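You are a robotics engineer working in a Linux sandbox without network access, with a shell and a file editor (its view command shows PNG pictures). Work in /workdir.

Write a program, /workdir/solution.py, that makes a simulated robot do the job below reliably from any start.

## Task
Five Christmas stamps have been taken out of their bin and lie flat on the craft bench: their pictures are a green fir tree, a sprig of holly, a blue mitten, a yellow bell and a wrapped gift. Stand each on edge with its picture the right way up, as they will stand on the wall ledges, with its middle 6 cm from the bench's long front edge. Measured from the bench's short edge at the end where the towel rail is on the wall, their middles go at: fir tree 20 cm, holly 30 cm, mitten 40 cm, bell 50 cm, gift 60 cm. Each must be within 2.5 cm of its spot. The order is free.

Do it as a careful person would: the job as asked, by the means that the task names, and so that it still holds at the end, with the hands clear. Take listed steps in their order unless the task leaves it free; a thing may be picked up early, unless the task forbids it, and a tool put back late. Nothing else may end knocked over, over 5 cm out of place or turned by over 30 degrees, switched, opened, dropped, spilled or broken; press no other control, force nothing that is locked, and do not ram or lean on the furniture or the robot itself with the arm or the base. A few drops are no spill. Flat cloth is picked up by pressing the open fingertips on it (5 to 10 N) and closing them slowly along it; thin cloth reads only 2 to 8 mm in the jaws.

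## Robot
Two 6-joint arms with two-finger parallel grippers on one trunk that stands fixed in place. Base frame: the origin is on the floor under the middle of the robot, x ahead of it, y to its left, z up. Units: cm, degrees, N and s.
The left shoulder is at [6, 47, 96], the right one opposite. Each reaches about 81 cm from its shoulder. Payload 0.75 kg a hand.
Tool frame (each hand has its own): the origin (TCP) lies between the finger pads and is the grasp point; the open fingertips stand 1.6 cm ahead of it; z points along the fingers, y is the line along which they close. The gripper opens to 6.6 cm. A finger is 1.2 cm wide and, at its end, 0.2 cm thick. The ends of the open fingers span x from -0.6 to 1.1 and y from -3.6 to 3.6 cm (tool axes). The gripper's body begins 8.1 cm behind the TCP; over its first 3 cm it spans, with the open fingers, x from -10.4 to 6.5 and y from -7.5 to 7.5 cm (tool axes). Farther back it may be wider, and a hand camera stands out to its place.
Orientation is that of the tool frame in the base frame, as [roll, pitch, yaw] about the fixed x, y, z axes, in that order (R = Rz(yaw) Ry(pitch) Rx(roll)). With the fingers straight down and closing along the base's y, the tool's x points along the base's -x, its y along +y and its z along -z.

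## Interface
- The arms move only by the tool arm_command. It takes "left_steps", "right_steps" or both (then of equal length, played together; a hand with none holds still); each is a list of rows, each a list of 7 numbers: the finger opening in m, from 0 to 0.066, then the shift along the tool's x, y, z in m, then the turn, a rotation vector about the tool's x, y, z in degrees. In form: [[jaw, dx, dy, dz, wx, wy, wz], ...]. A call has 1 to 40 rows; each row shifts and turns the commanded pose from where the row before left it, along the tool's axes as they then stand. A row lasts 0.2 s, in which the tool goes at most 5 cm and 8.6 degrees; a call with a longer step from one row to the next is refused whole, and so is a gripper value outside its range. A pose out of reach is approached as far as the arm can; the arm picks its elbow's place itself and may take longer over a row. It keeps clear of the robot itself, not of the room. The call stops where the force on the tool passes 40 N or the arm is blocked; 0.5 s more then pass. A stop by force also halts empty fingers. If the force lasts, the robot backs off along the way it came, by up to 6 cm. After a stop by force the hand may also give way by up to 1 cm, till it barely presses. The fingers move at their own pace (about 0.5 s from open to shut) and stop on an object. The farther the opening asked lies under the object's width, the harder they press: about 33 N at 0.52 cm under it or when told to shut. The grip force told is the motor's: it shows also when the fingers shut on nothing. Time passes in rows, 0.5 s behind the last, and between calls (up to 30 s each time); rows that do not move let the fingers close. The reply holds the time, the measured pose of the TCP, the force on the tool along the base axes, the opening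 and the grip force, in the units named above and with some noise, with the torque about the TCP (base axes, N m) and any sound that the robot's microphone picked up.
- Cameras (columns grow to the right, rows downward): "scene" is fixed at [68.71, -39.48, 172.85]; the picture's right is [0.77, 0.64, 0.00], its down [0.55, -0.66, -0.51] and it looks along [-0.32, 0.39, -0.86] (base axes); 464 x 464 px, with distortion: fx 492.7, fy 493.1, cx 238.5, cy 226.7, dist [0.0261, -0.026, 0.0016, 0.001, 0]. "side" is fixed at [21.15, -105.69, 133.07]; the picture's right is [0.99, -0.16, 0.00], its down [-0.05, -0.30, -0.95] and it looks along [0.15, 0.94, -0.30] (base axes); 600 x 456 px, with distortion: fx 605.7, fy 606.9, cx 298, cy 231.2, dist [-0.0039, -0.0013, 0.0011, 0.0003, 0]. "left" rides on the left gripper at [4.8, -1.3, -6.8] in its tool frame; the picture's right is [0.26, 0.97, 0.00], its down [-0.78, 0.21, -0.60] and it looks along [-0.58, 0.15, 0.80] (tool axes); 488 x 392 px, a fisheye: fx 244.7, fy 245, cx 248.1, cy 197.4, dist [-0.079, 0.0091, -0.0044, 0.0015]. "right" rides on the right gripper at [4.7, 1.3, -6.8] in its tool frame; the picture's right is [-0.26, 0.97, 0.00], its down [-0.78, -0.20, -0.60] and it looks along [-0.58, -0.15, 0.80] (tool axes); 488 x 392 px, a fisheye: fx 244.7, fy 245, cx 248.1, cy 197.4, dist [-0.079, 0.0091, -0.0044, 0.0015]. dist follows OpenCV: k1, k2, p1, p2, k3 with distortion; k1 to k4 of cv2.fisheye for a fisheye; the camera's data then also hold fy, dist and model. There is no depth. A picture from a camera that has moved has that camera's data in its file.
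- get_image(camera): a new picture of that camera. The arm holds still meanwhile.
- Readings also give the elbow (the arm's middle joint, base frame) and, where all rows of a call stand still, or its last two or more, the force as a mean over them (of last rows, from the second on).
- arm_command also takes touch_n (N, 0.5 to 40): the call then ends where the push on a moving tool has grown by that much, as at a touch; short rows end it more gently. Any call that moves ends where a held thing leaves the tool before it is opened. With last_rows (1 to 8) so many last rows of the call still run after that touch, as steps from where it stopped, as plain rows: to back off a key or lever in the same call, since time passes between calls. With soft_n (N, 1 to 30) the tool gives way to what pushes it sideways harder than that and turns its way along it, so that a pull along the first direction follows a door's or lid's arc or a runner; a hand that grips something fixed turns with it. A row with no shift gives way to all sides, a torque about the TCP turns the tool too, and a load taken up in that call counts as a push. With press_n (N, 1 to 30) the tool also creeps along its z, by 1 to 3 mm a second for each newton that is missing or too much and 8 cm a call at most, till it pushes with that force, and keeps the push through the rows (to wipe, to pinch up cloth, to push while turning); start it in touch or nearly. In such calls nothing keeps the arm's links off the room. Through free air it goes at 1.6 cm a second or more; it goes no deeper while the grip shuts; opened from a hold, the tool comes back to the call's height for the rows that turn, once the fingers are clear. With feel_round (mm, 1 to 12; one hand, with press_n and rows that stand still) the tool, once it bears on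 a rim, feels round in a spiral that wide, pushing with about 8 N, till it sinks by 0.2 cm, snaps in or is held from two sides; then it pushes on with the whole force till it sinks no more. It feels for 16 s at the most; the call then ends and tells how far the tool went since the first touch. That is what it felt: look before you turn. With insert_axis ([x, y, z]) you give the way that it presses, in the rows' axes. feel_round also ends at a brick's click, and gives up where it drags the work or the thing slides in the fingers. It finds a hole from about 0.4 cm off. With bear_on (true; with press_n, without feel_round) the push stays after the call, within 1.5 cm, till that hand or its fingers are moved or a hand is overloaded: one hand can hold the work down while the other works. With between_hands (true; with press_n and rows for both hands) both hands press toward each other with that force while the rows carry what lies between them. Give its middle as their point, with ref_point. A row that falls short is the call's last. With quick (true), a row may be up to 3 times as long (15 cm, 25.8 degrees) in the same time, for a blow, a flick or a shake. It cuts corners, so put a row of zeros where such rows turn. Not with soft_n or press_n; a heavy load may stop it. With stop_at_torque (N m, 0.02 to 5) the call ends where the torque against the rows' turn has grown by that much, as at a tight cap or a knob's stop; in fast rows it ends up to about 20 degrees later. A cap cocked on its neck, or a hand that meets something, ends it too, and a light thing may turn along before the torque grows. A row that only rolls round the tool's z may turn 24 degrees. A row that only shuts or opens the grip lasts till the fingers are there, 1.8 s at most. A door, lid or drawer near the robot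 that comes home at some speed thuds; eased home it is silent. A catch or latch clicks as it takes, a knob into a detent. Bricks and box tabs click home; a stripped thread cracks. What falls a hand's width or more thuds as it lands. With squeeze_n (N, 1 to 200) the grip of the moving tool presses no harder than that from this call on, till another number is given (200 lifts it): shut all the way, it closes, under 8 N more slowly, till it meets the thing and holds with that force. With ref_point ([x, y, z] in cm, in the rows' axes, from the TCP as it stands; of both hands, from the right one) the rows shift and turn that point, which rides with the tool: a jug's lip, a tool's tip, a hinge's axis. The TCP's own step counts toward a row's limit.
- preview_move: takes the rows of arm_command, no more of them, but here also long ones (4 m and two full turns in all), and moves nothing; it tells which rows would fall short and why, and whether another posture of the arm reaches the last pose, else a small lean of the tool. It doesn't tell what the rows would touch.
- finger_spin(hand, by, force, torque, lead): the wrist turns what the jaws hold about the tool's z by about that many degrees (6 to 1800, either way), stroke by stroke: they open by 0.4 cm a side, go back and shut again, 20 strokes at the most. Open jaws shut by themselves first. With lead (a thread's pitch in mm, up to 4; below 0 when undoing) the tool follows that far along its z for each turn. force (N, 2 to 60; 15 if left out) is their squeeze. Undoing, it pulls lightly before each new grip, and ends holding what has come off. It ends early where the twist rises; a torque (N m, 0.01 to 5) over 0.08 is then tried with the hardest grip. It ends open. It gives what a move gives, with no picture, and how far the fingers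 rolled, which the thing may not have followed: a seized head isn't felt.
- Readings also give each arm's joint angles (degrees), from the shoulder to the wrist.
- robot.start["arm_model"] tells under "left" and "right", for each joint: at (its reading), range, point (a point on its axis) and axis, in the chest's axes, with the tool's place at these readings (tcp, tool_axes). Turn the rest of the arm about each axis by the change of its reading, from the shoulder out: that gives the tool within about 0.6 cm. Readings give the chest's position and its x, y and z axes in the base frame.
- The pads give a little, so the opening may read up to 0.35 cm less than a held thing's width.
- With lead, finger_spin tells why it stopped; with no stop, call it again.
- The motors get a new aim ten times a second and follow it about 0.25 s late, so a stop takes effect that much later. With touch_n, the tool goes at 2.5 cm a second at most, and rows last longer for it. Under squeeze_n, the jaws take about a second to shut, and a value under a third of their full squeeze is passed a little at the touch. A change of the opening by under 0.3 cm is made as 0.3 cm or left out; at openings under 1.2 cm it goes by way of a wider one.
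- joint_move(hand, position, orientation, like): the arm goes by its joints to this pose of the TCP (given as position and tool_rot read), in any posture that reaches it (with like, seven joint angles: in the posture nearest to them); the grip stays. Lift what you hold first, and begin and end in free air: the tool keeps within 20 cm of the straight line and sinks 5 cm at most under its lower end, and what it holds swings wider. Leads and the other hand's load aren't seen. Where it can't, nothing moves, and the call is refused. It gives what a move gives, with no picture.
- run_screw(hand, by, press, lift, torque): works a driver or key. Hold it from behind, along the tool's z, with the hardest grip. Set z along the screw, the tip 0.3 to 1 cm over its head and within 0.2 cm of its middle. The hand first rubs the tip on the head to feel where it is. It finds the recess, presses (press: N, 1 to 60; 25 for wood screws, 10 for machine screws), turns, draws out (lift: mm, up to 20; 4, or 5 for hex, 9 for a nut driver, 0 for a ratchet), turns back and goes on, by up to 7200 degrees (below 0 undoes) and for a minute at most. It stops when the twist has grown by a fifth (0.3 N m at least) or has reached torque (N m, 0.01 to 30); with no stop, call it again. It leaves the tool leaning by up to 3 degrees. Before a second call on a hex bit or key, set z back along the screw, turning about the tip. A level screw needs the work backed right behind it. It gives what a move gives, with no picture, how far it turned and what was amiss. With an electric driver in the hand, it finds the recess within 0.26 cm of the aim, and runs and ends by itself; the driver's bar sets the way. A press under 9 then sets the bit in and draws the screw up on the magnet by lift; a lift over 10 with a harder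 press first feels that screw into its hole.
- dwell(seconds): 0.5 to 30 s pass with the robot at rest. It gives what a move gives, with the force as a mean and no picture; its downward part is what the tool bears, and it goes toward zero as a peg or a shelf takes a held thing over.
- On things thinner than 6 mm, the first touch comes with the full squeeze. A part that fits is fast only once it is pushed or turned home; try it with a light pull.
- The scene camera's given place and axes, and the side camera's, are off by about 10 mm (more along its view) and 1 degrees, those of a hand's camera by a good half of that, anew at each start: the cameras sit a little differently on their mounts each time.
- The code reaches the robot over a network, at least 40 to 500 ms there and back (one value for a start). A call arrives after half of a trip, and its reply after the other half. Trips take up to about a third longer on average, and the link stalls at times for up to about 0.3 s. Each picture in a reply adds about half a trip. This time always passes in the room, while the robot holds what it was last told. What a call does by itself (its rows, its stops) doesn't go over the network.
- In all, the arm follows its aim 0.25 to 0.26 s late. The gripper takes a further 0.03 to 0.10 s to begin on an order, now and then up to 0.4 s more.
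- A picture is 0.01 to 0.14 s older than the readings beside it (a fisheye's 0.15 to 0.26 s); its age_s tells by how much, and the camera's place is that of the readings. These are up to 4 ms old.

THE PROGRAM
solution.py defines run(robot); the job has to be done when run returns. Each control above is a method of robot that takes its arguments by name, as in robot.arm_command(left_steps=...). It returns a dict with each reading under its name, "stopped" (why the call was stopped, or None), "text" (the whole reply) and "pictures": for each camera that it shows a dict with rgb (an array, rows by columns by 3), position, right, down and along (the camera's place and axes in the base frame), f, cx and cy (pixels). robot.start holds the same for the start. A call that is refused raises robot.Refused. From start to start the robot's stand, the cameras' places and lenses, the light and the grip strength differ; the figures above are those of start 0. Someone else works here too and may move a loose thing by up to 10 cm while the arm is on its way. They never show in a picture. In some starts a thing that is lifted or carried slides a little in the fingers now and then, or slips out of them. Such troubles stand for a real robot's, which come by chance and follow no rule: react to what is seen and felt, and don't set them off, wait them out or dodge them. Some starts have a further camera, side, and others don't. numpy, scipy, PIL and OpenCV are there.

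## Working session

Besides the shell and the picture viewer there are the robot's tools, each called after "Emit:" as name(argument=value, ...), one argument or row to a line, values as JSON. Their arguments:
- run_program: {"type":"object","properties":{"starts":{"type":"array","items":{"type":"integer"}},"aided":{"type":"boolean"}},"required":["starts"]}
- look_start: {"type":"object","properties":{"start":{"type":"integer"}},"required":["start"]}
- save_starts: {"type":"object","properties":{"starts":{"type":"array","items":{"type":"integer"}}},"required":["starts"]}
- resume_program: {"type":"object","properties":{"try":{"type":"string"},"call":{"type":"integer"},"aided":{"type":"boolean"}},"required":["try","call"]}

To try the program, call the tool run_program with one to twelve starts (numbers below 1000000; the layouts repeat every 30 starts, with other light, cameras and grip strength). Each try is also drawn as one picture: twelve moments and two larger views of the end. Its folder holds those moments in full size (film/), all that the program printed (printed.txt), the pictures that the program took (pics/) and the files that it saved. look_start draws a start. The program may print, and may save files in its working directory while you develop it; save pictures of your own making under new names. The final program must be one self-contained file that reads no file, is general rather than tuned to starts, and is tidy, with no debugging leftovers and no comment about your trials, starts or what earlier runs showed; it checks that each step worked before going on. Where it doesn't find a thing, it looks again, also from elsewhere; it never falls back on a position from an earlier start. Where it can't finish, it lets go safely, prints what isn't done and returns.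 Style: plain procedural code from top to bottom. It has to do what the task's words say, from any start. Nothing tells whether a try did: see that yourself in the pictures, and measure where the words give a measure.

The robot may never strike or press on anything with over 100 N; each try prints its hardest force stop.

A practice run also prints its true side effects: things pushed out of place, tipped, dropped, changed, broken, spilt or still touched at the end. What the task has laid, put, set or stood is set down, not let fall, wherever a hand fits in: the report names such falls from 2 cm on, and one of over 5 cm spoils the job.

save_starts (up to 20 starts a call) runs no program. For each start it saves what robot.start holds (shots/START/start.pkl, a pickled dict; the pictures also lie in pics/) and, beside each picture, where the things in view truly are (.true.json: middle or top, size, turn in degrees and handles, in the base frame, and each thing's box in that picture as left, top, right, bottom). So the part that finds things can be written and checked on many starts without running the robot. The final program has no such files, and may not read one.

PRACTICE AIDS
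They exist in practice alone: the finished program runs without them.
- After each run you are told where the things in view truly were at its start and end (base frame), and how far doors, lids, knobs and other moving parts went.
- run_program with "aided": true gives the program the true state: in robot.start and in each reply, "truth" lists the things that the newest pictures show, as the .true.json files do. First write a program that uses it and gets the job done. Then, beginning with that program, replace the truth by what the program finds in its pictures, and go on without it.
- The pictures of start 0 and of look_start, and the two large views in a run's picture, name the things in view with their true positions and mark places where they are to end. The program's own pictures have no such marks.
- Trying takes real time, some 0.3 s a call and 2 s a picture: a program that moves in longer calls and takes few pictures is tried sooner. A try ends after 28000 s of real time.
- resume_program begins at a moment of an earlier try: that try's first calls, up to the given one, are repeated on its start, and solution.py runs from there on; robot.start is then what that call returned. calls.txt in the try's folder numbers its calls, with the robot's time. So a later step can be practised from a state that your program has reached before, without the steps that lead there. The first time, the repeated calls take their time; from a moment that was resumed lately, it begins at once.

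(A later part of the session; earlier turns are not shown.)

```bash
            score, stamp = fit_face(view, name, stamp if tilts else at_height(view, name, stamp, height), tilts)
            if score > best_score:
                best_score, best = score, stamp
    return best


def find_again(view, name, stamp, radius=3.0):
    """Find a stamp that rests about where and how it was last known to."""
    guesses = pose(turn("z", np.array([0, -12, 12])) @ stamp[:3, :3], stamp[:3, 3])
    return find_stamp(view, name, guesses, radius)


def find_flat(view, name, around, level, radius):
    """Find a stamp that lies picture up, however it is turned."""
    rotations = rest_rotations(np.arange(0, 360, 15))[0]
    return find_stamp(view, name, resting(name, rotations, around, level), radius)


# ------------------------------------------------------------------------------------ calibration

def calibrate_mount(arm, views):
    """Find where the camera truly sits on the hand, from the outline of the open fingers."""
    brightest = np.max([blur(view["rgb"].mean(-1), 0.7) for view in views], 0)
    rows, columns = np.array(brightest.shape) // 4
    dark = (brightest < np.percentile(brightest[rows:-rows, columns:-columns], (12, 65)).mean()).astype(np.uint8)
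    outside = cv2.distanceTransform(1 - dark, cv2.DIST_L2, 5) - cv2.distanceTransform(dark, cv2.DIST_L2, 5)
    outside = blur(outside + dark - 0.5, 1.0).astype(float)
    outline = both_sides(np.vstack([along_edges([edge], 0.2)[1:-1] for edge in FINGER_OUTLINE]))
    spread = np.array([0.4, 0.4, 0.8, 0.1, 0.1, 0.4])

    def misfit(six):
        pixels = project(views[0], apply(inverse(arm["given_mount"] @ nudge(six)), outline))
        return np.r_[map_coordinates(outside, pixels.T[::-1], order=1, mode="nearest"), six / spread]

    starts = np.vstack([np.zeros(6), np.diag(spread)[:3] * 1.5, np.diag(spread)[:3] * -1.5])
    best = min((least_squares(misfit, start, loss="soft_l1", x_scale=spread) for start in starts),
               key=lambda fit: fit.cost)
    arm["mount"] = arm["given_mount"] @ nudge(best.x)
    return np.median(np.abs(best.fun[:-6])) < 1.0


def calibrate_arms(arms, world, sightings):
    """Fit the arms' errors, the bench's height and the flat stamps' places to all sightings."""
    names = sorted({name for _, name, _ in sightings})
    marks = np.array(list(itertools.product((-1.3, 1.3), (-1.5, 1.5), (1.2,))))
    spread = np.tile([1.0, 1.0, 1.0, 2.5, 2.5, 2.5, 0.7, 0.7, 0.7, 2.5, 2.5, 2.5], 2)
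    pixels = [project(view, apply(seen, marks)) for view, _, seen in sightings]

    def unpack(x):
        arms["left"]["errors"], arms["right"]["errors"], world["level"] = x[:12], x[12:24], x[24]
        for name, place in zip(names, x[25:].reshape(-1, 3)):
            world["stamps"][name] = resting(name, turn("z", place[2]), place, x[24])
        for view in {id(view): view for view, _, _ in sightings}.values():
            view["pose"] = tool_at(arms[view["hand"]], view["joints"]) @ arms[view["hand"]]["mount"]

    def misfit(x):
        unpack(x)
        errors = [project(view, apply(inverse(view["pose"]) @ world["stamps"][name], marks)) - target
                  for (view, name, _), target in zip(sightings, pixels)]
        return np.r_[np.ravel(errors), x[:24] / spread]

    places = [(*stamp[:2, 3], np.degrees(np.arctan2(stamp[1, 0], stamp[0, 0])))
              for stamp in (world["stamps"][name] for name in names)]
    x = np.r_[arms["left"]["errors"], arms["right"]["errors"], world["level"], np.ravel(places)]
    for loss in ("soft_l1", "cauchy"):
        x = least_squares(misfit, x, loss=loss, f_scale=1.5, max_nfev=30).x
    errors = np.abs(misfit(x)[:-24]).reshape(len(sightings), -1).max(1)
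    return [sighting for sighting, error in zip(sightings, errors) if error < 4]


def edge_points(view, frame, reach):
    """Scan the bench along a frame's x axis; give where each scan line first meets an edge."""
    cell, span = 0.15, 3
    image, usable, grid = unwarp(view, frame, reach, cell)
    colour = cv2.blur(log_colour(image, 1.0), (1, 5))
    step = np.linalg.norm(colour[:, 2 * span:] - colour[:, :-2 * span], axis=-1)
    step *= cv2.erode(usable, np.ones((9, 15), np.uint8))[:, span:-span]
    points = []
    for row in range(0, len(step), 4):
        strong = np.flatnonzero(step[row] > 0.3)
        if len(strong):
            column = strong[0] + np.argmax(step[row, strong[0]:strong[0] + 3 * span])
            points.append(grid[row, column + span])
    return apply(frame, np.reshape(points, (-1, 3)))[:, :2]


def fit_edge(points, headings):
    """The line through most of the points, its normal among the headings: heading, offset, support."""
    best = (0.0, 0.0, np.zeros(len(points), bool))
    for heading in headings:
        offsets = points @ turn("z", heading)[:2, 0]
        for offset in offsets[::5]:
            near = np.abs(offsets - offset) < 0.35
            if near.sum() > best[2].sum():
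                best = (heading, offsets[near].mean(), near)
    heading, offset, near = best
    if len(headings) > 1 and near.sum() > 2:
        local = points[near] @ turn("z", heading)[:2, :2]
        slope, offset = np.polyfit(local[:, 1], local[:, 0], 1)
        heading, offset = heading - np.degrees(np.arctan(slope)), offset / np.hypot(1, slope)
    return heading, offset, near.sum()


def find_bench(views, world):
    """The bench's frame from its front and left edges in the hands' views, or None."""
    places = np.array([stamp[:3, 3] for stamp in world["stamps"].values()])
    x, y = np.median(places[:, :2], 0)
    outward = pose(turn("z", 180), (x - 22, y, world["level"]))
    points = np.vstack([edge_points(view, outward, (14, 36)) for view in views])
    heading, front, support = fit_edge(points, np.arange(-25, 25.1, 0.5))
    if support < 60:
        return None
    axes = pose(turn("z", heading), (0, 0, world["level"]))
    leftmost = apply(inverse(axes), places)[:, 1].max()
    leftward = axes @ pose(turn("z", 90), (front + 9, leftmost + 25, 0))
    points = np.vstack([edge_points(view, leftward, (20, 7.5)) for view in views])
    _, end, support = fit_edge(points, [heading + 90])
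    return axes @ pose(position=(front, end, 0)) if support >= 20 else None
E
cat > dev/p3_motion.py <<'E'


# ------------------------------------------------------------------------------------ keeping clear

def headroom(world, points, others, margin, keep_out=KEEP_OUT):
    """Least height of each set of points over the bench and over what is within margin under them."""
    local = apply(inverse(world["bench"]), points)
    floor = np.zeros(local.shape[:-1])
    for depth, height in keep_out:
        floor[local[..., 0] > depth] = height
    for name in others:
        stamp = world["stamps"][name]
        level_axes = np.abs(stamp[2, :3]) < 0.7
        beside = np.abs(apply(inverse(stamp), points)) - np.array(SIZES[name]) / 2
        over = (beside[..., level_axes] < margin).all(-1)
        floor[over] = np.maximum(floor[over], 2 * half_height(name, stamp))
    return (local[..., 2] - floor).min(-1)


def placed_points(poses, points):
    return points @ np.swapaxes(poses[..., :3, :3], -1, -2) + poses[..., None, :3, 3]


def other_stamps(world, name):
    return [other for other in world["stamps"] if other != name]


def grip_room(world, name, tools):
    """Headroom of the open fingers and of the hand's body at tool poses that grip a stamp."""
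    others = other_stamps(world, name)
    return (headroom(world, placed_points(tools, finger_points(OPEN)), others, 0.5, ()),
            headroom(world, placed_points(tools, along_edges(BODY_EDGES, 3.0)), others, 1.0))


# ------------------------------------------------------------------------------------ moving

def send(robot, arm, rows):
    """Play rows on one arm and keep its readings; give the reason if the robot stopped them."""
    for first in range(0, len(rows), 40):
        reply = robot.arm_command(**{arm["hand"] + "_steps": rows[first:first + 40]})
        arm["joints"] = backward(arm, reported_tool(reply, arm["hand"]))
        arm["width"] = reply[arm["hand"] + "_gripper_width"]
        if reply["stopped"]:
            print(f"The {arm['hand']} arm stopped: {reply['stopped']}")
            arm["aim"] = arm["joints"] + np.clip(0, LAG_DOWN, LAG_UP)
            return reply["stopped"]
    return None


def drive(robot, arm, poses, pressing=False):
    """Lead the tool through poses, aiming each joint ahead by what its friction holds it back."""
    at, lag = arm["joints"], arm["aim"] - arm["joints"]
    aims = [arm["aim"]]
    for target in joints_for(arm, poses):
        moves = np.abs(target - at) > 0.04
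        new_lag = np.where(moves, np.where(target > at, LAG_UP, LAG_DOWN), lag)
        if np.abs(new_lag - lag).max() > 0.5:
            aims.append(at + new_lag)
        at, lag = np.where(moves, target, at), new_lag
        aims.append(at + lag)
    commanded = forward(arm, np.array(aims))
    rows = []
    for start, end in zip(commanded, commanded[1:]):
        distance, angle = gap(start, end)
        for goal in between(start, end, int(max(distance / 4.5, angle / 8)) + 1):
            step, start = inverse(start) @ goal, goal
            spin = Rotation.from_matrix(step[:3, :3]).as_rotvec(degrees=True)
            rows.append([arm["jaw"] / 100, *(step[:3, 3] / 100).tolist(), *spin.tolist()])
    arm["aim"] = aims[-1]
    stopped = send(robot, arm, rows + [[arm["jaw"] / 100, 0, 0, 0, 0, 0, 0]])
    if not pressing:
        arm["aim"] = arm["joints"] + np.clip(arm["aim"] - arm["joints"], LAG_DOWN, LAG_UP)
    return stopped is None


def straight(start, goal, pace):
    """Poses on the straight way to a goal, at most pace cm apart."""
    distance, angle = gap(start, goal)
    return between(start, goal, int(max(distance / pace, angle / 3)) + 1)


def slide(robot, arm, goal, pace=0.6, pressing=False):
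    """Move the tool slowly and straight to a pose close by."""
    return drive(robot, arm, straight(tool_now(arm), goal, pace), pressing)


def travel(robot, arm, world, goal, name=None, held=None):
    """Bring the tool to a pose, as low as the bench and the things on it allow.

    If it holds the named stamp, held is that stamp's pose in the tool's frame.
    """
    points = np.vstack([finger_points(arm["width"]), along_edges(BODY_EDGES, 3.0)])
    if held is not None:
        points = np.vstack([points, apply(held, stamp_points(name))])
    others = other_stamps(world, name if held is not None else None)
    for pace in (2.5, 1.2, 0.8):
        start, end = arm["joints"], joints_for(arm, goal)
        count = int(max(gap(tool_now(arm), goal)[0], 0.6 * np.abs(end - start).max()) / pace * 1.4) + 2
        share = (1 - np.cos(np.linspace(0, np.pi, count + 1)[:, None])) / 2
        poses = tool_at(arm, start + share * (end - start))
        lift = np.maximum(1.0 - headroom(world, placed_points(poses, points), others, 1.5), 0)
        lifted = raised(poses, maximum_filter1d(lift, 7))
        path = [straight(poses[0], lifted[0], pace / 2), lifted, straight(lifted[-1], goal, pace / 3)]
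        if drive(robot, arm, np.vstack(path)):
            return True
        if held is not None:
            break
    return False


def set_jaw(robot, arm, opening):
    arm["jaw"] = opening
    send(robot, arm, [[opening / 100, 0, 0, 0, 0, 0, 0]] * 3)


def hand_pose(place, lean=0.0, yaw=0.0):
    """Tool pose with the fingers down, leaning outward from the robot by lean."""
    return pose(turn("z", yaw) @ turn("y", -lean) @ FINGERS_DOWN, place)


def within_reach(arm, tool):
    """A tool pose, drawn level toward the shoulder until the arm takes it with ease."""
    wrist = wrist_offset(arm, tool)
    room = np.sqrt(max((MAX_REACH - 3) ** 2 - wrist[2] ** 2, 1.0))
    surplus = max(1 - room / np.linalg.norm(wrist[:2]), 0)
    return pose(position=-surplus * wrist * (1, 1, 0)) @ tool


def park(robot, arm, world):
    """Raise a hand and bring it in front of its own shoulder, out of the other's way."""
    place = (arm["shoulder"][0] + 22, arm["shoulder"][1], world["level"] + 24)
    if gap(tool_now(arm), hand_pose(place))[0] > 5:
        travel(robot, arm, world, hand_pose(place))


def work_with(robot, arms, world, hand):
    """Clear the bench's middle for one hand and give its arm."""
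    park(robot, arms["left" if hand == "right" else "right"], world)
    return arms[hand]


# ------------------------------------------------------------------------------------ planning

@functools.cache
def grips_for(name):
    """Tool poses in a stamp's frame that pinch two opposite faces at the middle of the block."""
    closings = {0: (turn("z", 90), turn("z", -90)), 1: (np.eye(3), turn("z", 180)),
                2: (turn("x", 90), turn("x", -90))}
    rotations = np.vstack([base @ turn("y", np.arange(0, 360, 5)) for axis, bases in closings.items()
                           for base in bases if SIZES[name][axis] < OPEN - 0.5])
    return pose(rotations, (0, 0, 0.1) - 0.25 * rotations[:, :, 2] - rotations @ PADS)


def grip_costs(arm, world, name, stamps, grips):
    """Cost of each grip on a stamp resting in each of the poses; infinite where it does not work."""
    down = -stamps[:, 2, :3] @ grips[:, :3, 2].T
    sideways = np.abs(stamps[:, 2, :3] @ grips[:, :3, 1].T)
    costs = np.full(down.shape, np.inf)
    i, j = np.nonzero((down > np.cos(np.radians(68))) & (sideways < 0.3))
    cost = strain(arm, stamps[i] @ grips[j])
    i, j, cost = (array[np.isfinite(cost)] for array in (i, j, cost))
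    tools = stamps[i] @ grips[j]
    fingers, body = grip_room(world, name, tools)
    hidden = facing(name, stamps[i], raised(tools, 2.5) @ arm["mount"]) < 0.4
    cost += 0.5 * np.maximum(2 - body, 0) + 0.5 * (1 - tools[:, 1, 1]) + 1.5 * hidden
    costs[i, j] = np.where((fingers > 0.3) & (body > 0.6), cost, np.inf)
    return costs


def is_free(world, name, stamps):
    """Whether a stamp can rest in these poses without touching the others."""
    return headroom(world, placed_points(stamps, stamp_points(name)), other_stamps(world, name), 0.8) > -0.5


def stopovers(world, name, faces):
    """Free poses on the bench's front strip in which a stamp may be put down in between."""
    rotations = world["bench"][:3, :3] @ rest_rotations(np.arange(0, 360, 30))[faces].reshape(-1, 3, 3)
    places = apply(world["bench"], np.array(list(itertools.product((7.5, 11.5), range(-8, -84, -5), (0,)))))
    stamps = resting(name, rotations[:, None], places, world["level"]).reshape(-1, 4, 4)
    return stamps[is_free(world, name, stamps)]


def plan(arms, world, name):
    """First move of the cheapest way to a stamp's goal as (hand, grip, where to put it), or None."""
    start, goal = world["stamps"][name], goal_pose(world, name)
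    if not is_free(world, name, goal):
        return None
    own_face = int(np.argmax(rest_rotations(np.zeros(1))[:, 0, 2] @ start[2, :3]))
    grips, hands, move_cost = grips_for(name), list(arms), 4.0
    for faces in ([], [own_face], list(range(6))):
        stamps = np.vstack([[start, goal], stopovers(world, name, faces)])
        costs = np.hstack([grip_costs(arms[hand], world, name, stamps, grips) for hand in hands])
        detour = 0.02 * sum(np.linalg.norm(stamps[:, :3, 3] - end[:3, 3], axis=1) for end in (start, goal))
        to_go = np.full(len(stamps), np.inf)
        for _ in range(4):
            to_go[:2] = np.inf, 0.0
            putting = costs + to_go[:, None]
            taking = costs + putting.min(0)
            to_go = move_cost + detour + taking.min(1)
        if np.isfinite(to_go[0]):
            choice = np.argmin(taking[0])
            return hands[choice // len(grips)], grips[choice % len(grips)], stamps[np.argmin(putting[:, choice])]
    return None
E
cat > dev/p4_job.py <<'E'


# ------------------------------------------------------------------------------------ looking around

# Survey poses of a hand: ahead of and out from the stamps' middle, over the bench, lean, yaw inward.
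SURVEY = ((-14, 22, 22, 0, 0), (-16, 28, 19, -20, 0), (-12, 14, 16, 10, 25), (-14, 3, 15, 20, -15),
          (-19, 3, 14, 50, 0), (-19, 18, 14, 50, 0))


def first_look(robot):
    """Rough places of the stamps and height of the bench, from the pictures at the start."""
    views = [fixed_view(picture) for picture in robot.start["pictures"].values()]
    ahead = np.array([50.0, 0.0])
    for level in (85.0, 76.0, 94.0):
        stamps = {}
        for view in views:
            for name in SIZES:
                if name not in stamps and view["model"] != "fisheye":
                    stamp = find_flat(view, name, ahead, level, 42.0)
                    if stamp is not None:
                        stamps[name] = at_height(view, name, stamp, level + 1.2)
        if len(stamps) >= 2:
            return {"level": level, "stamps": stamps}
    return {"level": 85.0, "stamps": {}}


def survey(robot, arms, world):
    """Look over the bench with both hands; calibrate them and find the stamps and the bench."""
    places = [stamp[:2, 3] for stamp in world["stamps"].values()]
    middle = np.median(places, 0) if places else np.array([50.0, 0.0])
    world["bench"] = pose(position=(*middle, world["level"]))
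    views, sightings = [], []
    for shift in (0, 10, -8):
        for hand in arms:
            arm = work_with(robot, arms, world, hand)
            for ahead, out, height, lean, yaw in SURVEY:
                place = (middle[0] + ahead, middle[1] + arm["side"] * out + shift, world["level"] + height)
                travel(robot, arm, world, within_reach(arm, hand_pose(place, lean, -arm["side"] * yaw)))
                view = look(robot, arm)
                views.append(view)
                arm["calibrated"] = calibrate_mount(arm, [v for v in views if v["hand"] == hand])
                view["pose"] = tool_now(arm) @ arm["mount"]
                mask_fingers(view, arm)
                for name in SIZES:
                    stamp = None
                    if name in world["stamps"]:
                        stamp = find_again(view, name, world["stamps"][name], 12.0)
                    elif lean < 30:
                        stamp = find_flat(view, name, middle, world["level"], 35.0)
                    if stamp is not None:
                        world["stamps"].setdefault(name, stamp)
                        stamp = fit_face(view, name, stamp, True)[1]
                        sightings.append((view, name, inverse(view["pose"]) @ stamp))
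                if sightings:
                    agreeing = calibrate_arms(arms, world, sightings)
        if not sightings:
            continue
        for view, name, seen in sightings:
            note_stamp(world, name, view["pose"] @ seen)
        for view in views:
            view["pose"] = tool_at(arms[view["hand"]], view["joints"]) @ arms[view["hand"]]["mount"]
        bench = find_bench([view for view in views if view["pose"][2, 2] < -0.5], world)
        enough = all(sum(view["hand"] == hand for view, _, _ in agreeing) >= 8 for hand in arms)
        if bench is not None and enough and all(arm["calibrated"] for arm in arms.values()):
            world["bench"] = bench
            return True
    return False


def note_stamp(world, name, stamp):
    """Remember a stamp as resting on the bench where it was just seen."""
    world["stamps"][name] = resting(name, squared_up(stamp[:3, :3]), stamp[:3, 3], world["level"])


def update_stamps(view, world, names):
    """Refresh the stamps that a view shows about where they were; give their names."""
    seen = []
    for name in names:
        stamp = find_again(view, name, world["stamps"][name], 12.0) if name in world["stamps"] else None
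        if stamp is not None:
            note_stamp(world, name, at_height(view, name, stamp, world["stamps"][name][2, 3]))
            seen.append(name)
    return seen


def look_for(robot, arms, world, name, around):
    """Search for a stamp that is not where it was thought to be."""
    hand = "left" if around[1] > 0 else "right"
    arm = work_with(robot, arms, world, hand)
    for ahead, aside, lean in ((-10, 0, 10), (-14, 8, 25), (-14, -8, 25)):
        place = (around[0] + ahead, around[1] + aside, world["level"] + 16)
        travel(robot, arm, world, within_reach(arm, hand_pose(place, lean)))
        view = look(robot, arm)
        stamp = find_flat(view, name, around, world["level"], 25.0)
        if stamp is None and name in world["stamps"]:
            stamp = find_again(view, name, world["stamps"][name], 12.0)
        if stamp is not None:
            note_stamp(world, name, stamp)
            return True
    world["stamps"].pop(name, None)
    return False


# ------------------------------------------------------------------------------------ handling

def holds(arm, name, grip):
    """Whether the jaws are as far apart as the stamp is wide in this grip."""
    return abs(arm["width"] - np.abs(grip[:3, 1]) @ SIZES[name]) < 0.6


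def pick(robot, arms, world, hand, name, grip):
    """Line the fingers up over a stamp by camera, lower them around it and close them."""
    arm = work_with(robot, arms, world, hand)
    stamp = world["stamps"][name]
    hover = stamp[2, 3] + half_height(name, stamp) + 1.0 - apply(stamp @ grip, finger_points(OPEN))[:, 2].min()
    if not travel(robot, arm, world, raised(stamp @ grip, hover + 2.5)):
        return False
    for attempt in range(5):
        view = look(robot, arm)
        if attempt == 0:
            update_stamps(view, world, other_stamps(world, name))
        seen = find_again(view, name, stamp)
        if seen is None:
            look_for(robot, arms, world, name, stamp[:3, 3])
            return False
        note_stamp(world, name, seen)
        distance, angle = gap(stamp, seen)
        if distance > 2 or angle > 8:
            return False
        stamp = seen
        off = inverse(tool_now(arm)) @ raised(stamp @ grip, hover)
        if attempt and abs(off[1, 3]) < 0.15 and np.linalg.norm(off[:3, 3]) < 0.5:
            break
        slide(robot, arm, raised(stamp @ grip, hover))
    if slide(robot, arm, stamp @ grip) and gap(tool_now(arm), stamp @ grip)[0] < 0.6:
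        set_jaw(robot, arm, 0.0)
        if holds(arm, name, grip):
            return True
        set_jaw(robot, arm, OPEN)
    print(f"The grip on the {name} stamp failed.")
    slide(robot, arm, raised(stamp @ grip, hover + 2.5))
    return False


def held_pose(robot, arm, name, grip, held):
    """The stamp's pose in the tool's frame as the camera sees it now, or None if it is gone."""
    if not holds(arm, name, grip):
        return None
    view = look(robot, arm)
    tool = tool_now(arm)
    if facing(name, held, arm["mount"]) < 0.3:
        return held
    guesses = tool @ pose(position=PADS) @ pose(turn("y", np.array([0, -15, 15, -30, 30]))) @ pose(position=-PADS) @ held
    stamp = find_stamp(view, name, guesses, 2.5, tilts=True)
    return held if stamp is None else inverse(tool) @ stamp


def set_down(robot, arm, tool):
    """Lower a held stamp until the bench keeps the hand from following; tell whether it did."""
    for depth in (0.5, 0.9, 1.3, 1.7):
        if not slide(robot, arm, raised(tool, -depth), 0.4, pressing=True):
            return False
        if tool_now(arm)[2, 3] > tool[2, 3] - depth + 0.25:
            return True
    return True


def let_go(robot, arm, world, name):
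    """Open the fingers and draw them back from the stamp along their length, then up."""
    set_jaw(robot, arm, OPEN)
    back = tool_now(arm) @ pose(position=(0, 0, -3.5))
    drive(robot, arm, np.vstack([straight(tool_now(arm), back, 0.5), straight(back, raised(back, 3.0), 1.0)]))


def carry(robot, arms, world, hand, name, grip, target):
    """Lift the gripped stamp, carry it to the target pose, set it down and see how it rests."""
    arm, held = arms[hand], inverse(grip)
    slide(robot, arm, raised(tool_now(arm), 1.5))
    for attempt in range(5):
        last = held
        held = held_pose(robot, arm, name, grip, held)
        if held is None:
            print(f"The {name} stamp slipped out of the fingers.")
            around = (tool_now(arm) @ last)[:3, 3]
            slide(robot, arm, raised(tool_now(arm), 5.0), 1.0)
            set_jaw(robot, arm, OPEN)
            look_for(robot, arms, world, name, around)
            return
        distance, angle = gap(tool_now(arm) @ held, raised(target, 1.3))
        if distance < 0.5 and angle < 2:
            break
        travel(robot, arm, world, raised(target, 1.3) @ inverse(held), name, held)
    set_down(robot, arm, target @ inverse(held))
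    note_stamp(world, name, tool_now(arm) @ held)
    let_go(robot, arm, world, name)
    if not update_stamps(look(robot, arm), world, [name]):
        look_for(robot, arms, world, name, target[:3, 3])


def next_move(arms, world, current):
    """The stamp to move next with its plan: the one in work, else the farthest from the arms."""
    def distance(name):
        return min(np.linalg.norm(world["stamps"][name][:3, 3] - arm["shoulder"]) for arm in arms.values())

    waiting = [name for name in world["stamps"] if not is_placed(world, name)]
    for name in sorted(waiting, key=lambda name: (name != current, -distance(name))):
        move = plan(arms, world, name)
        if move is not None:
            return name, move
    return None, None


def run(robot):
    arms = {hand: new_arm(robot.start, hand) for hand in ("right", "left")}
    world = first_look(robot)
    if not survey(robot, arms, world):
        print("Not done: the bench and the stamps could not be made out; no stamp was moved.")
        return
    name = None
    for _ in range(30):
        name, move = next_move(arms, world, name)
        if name is None:
            break
        hand, grip, target = move
        if pick(robot, arms, world, hand, name, grip):
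            carry(robot, arms, world, hand, name, grip, target)
    for arm in arms.values():
        park(robot, arm, world)
    missing = [name for name in SIZES if not is_placed(world, name)]
    print("Not done: " + ", ".join(missing) if missing else "All five stamps stand on their spots.")
E
cat > dev/debug.py <<'E'


# ======================================================================== development tracing
import pickle as _pickle, time as _time, traceback as _tb
np.set_printoptions(precision=2, suppress=True, linewidth=200)
_LOG = []
_STATE = {"truth": {}, "calls": 0, "t": 0}


class _Proxy:
    def __init__(self, robot):
        self._r = robot
        self.start, self.Refused = robot.start, robot.Refused

    def __getattr__(self, key):
        def call(**kw):
            reply = getattr(self._r, key)(**kw)
            _STATE["calls"] += 1
            _STATE["t"] = reply.get("t", _STATE["t"])
            for h in ("left", "right"):
                if h + "_steps" in kw:
                    _STATE["force"] = np.array(reply[h + "_contact_force"])
            for t in reply.get("truth") or []:
                _STATE["truth"][t["name"]] = t
            _LOG.append((key, kw, dict(reply)))
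            return reply
        return call


def _brief(T):
    return None if T is None else "%s up%s" % (T[:3, 3], T[2, :3])


def _wrap(fname, tell):
    inner = globals()[fname]

    def outer(*a, **k):
        t0 = _time.process_time()
        out = inner(*a, **k)
        text = tell(out, *a, **k)
        if text is not None:
            print("[%3d %5.1f] %s %s (%.1fs)" % (_STATE["calls"], _STATE["t"], fname, text, _time.process_time() - t0))
        return out
    globals()[fname] = outer


def _tell_survey(out, robot, arms, world):
    _STATE["world"], _STATE["arms"] = world, arms
    b = world["bench"]
    return "%s bench %s yaw %.2f\n   %s\n   %s" % (out, b[:3, 3], np.degrees(np.arctan2(b[1, 0], b[0, 0])), {n: T[:2, 3] for n, T in world["stamps"].items()},
        [(h, a["errors"], (inverse(a["given_mount"]) @ a["mount"])[:3, 3]) for h, a in arms.items()])


def _tell_plan(out, arms, world, name):
    if out is None:
        return name + " none"
    B = inverse(world["bench"])
    lean = lambda T: np.degrees(np.arctan2(-(T[2, 0]), -T[2, 2])).round()
    yaw = lambda T: np.degrees(np.arctan2(-T[0, 1], T[1, 1])).round()
    a, b = B @ world["stamps"][name] @ out[1], B @ out[2] @ out[1]
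    return "%s %s from %s lean %s yaw %s to %s lean %s yaw %s close%s" % (name, out[0], _brief(B @ world["stamps"][name]), -lean(a), yaw(a), _brief(B @ out[2]), -lean(b), yaw(b), out[1][:3, 1])


def _tell_look(out, robot, arm):
    _LOG.append(("view", {k: v for k, v in out.items() if k in ("pose", "hand", "joints")}, _pickle.dumps((arm, _STATE.get("world")))))


def _six(T):
    return np.r_[T[:3, 3], Rotation.from_matrix(T[:3, :3]).as_rotvec(degrees=True)]


_wrap("first_look", lambda out, robot: "%s %s" % (out["level"], {n: T[:2, 3] for n, T in out["stamps"].items()}))
_wrap("calibrate_arms", lambda out, arms, world, s: "%d of %d level %.2f" % (len(out), len(s), world["level"]) if len(out) < len(s) else None)
_wrap("survey", _tell_survey)
_wrap("plan", _tell_plan)
_wrap("look", _tell_look)
_wrap("slide", lambda out, robot, arm, goal, *a, **k: "off %s F %s" % ((tool_now(arm) - goal)[:3, 3], _STATE.get("force")))
_wrap("pick", lambda out, robot, arms, world, hand, name, grip: "%s width %.2f" % (out, arms[hand]["width"]))
_wrap("held_pose", lambda out, robot, arm, name, grip, held: "gone" if out is None else "%s%s w %.2f" % (_six(out @ grip), " UNSEEN" if out is held else "", arm["width"]))
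_wrap("look_for", lambda out, robot, arms, world, name, around: "%s %s %s" % (name, out, _brief(world["stamps"].get(name))))
_wrap("carry", lambda out, robot, arms, world, hand, name, grip, target: "%s rests off %s" % (name, _six(inverse(target) @ world["stamps"][name]) if name in world["stamps"] else None))
_run = run


def run(robot):
    try:
        _run(_Proxy(robot))
    except Exception:
        print(_tb.format_exc())
    _pickle.dump((dict(robot.start), _LOG), open("log.pkl", "wb"))
E
cat > dev/build.sh <<'E'
#!/bin/sh
cd /workdir
cat dev/p1_base.py dev/p2_vision.py dev/p3_motion.py dev/p4_job.py > dev/core.py
if [ "$1" = debug ]; then cat dev/core.py dev/debug.py > solution.py; else cp dev/core.py solution.py; fi
E
chmod +x dev/build.sh; dev/build.sh debug
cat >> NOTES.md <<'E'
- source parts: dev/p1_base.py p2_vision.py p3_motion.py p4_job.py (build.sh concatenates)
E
cat > dev/t_first.py <<'E'
import sys,time,pickle,json,types; sys.path.insert(0,'/workdir/dev')
from core import *
np.set_printoptions(precision=1,suppress=True,linewidth=200)
def truth(s):
    T={}
    for c in('scene','side','left','right'):
        for t in json.load(open(f'/workdir/shots/{s}/pics/000_{c}.true.json'))['things']: T[t['name']]=t
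    return {n:pose(turn('z',T[n+' stamp']['yaw']),T[n+' stamp']['centre']) for n in SIZES}
if __name__=='__main__':
  for s in map(int,sys.argv[1:]):
    st=pickle.load(open(f'/workdir/shots/{s}/start.pkl','rb')); st['pictures'].pop('side'); t=time.time()
    w=first_look(types.SimpleNamespace(start=st)); T=truth(s)
    print(s,w['level'],{n:np.array(gap(T[n],v)) for n,v in w['stamps'].items()},round(time.time()-t,1))
E
python3 dev/t_first.py 0 3 8 9
```

```text
0 85.0 {'fir': array([1.5, 1.4]), 'holly': array([1.7, 1.6]), 'mitten': array([1.1, 1.7]), 'bell': array([1.2, 1.7]), 'gift': array([1.2, 1.6])} 8.2
3 85.0 {'fir': array([1.6, 1. ]), 'holly': array([1.7, 0.9]), 'mitten': array([1.5, 1.3]), 'bell': array([1.6, 0.5]), 'gift': array([1.4, 1.3])} 7.9
8 85.0 {'fir': array([1.7, 0.7]), 'holly': array([1.6, 0.2]), 'mitten': array([1.8, 0.7]), 'bell': array([1.7, 0.7]), 'gift': array([1.8, 0.3])} 7.6
9 85.0 {'fir': array([3.5, 0.3]), 'holly': array([3.1, 0.3]), 'mitten': array([4.6, 0.4]), 'bell': array([4.1, 0.2]), 'gift': array([5.2, 0.3])} 8.0
```

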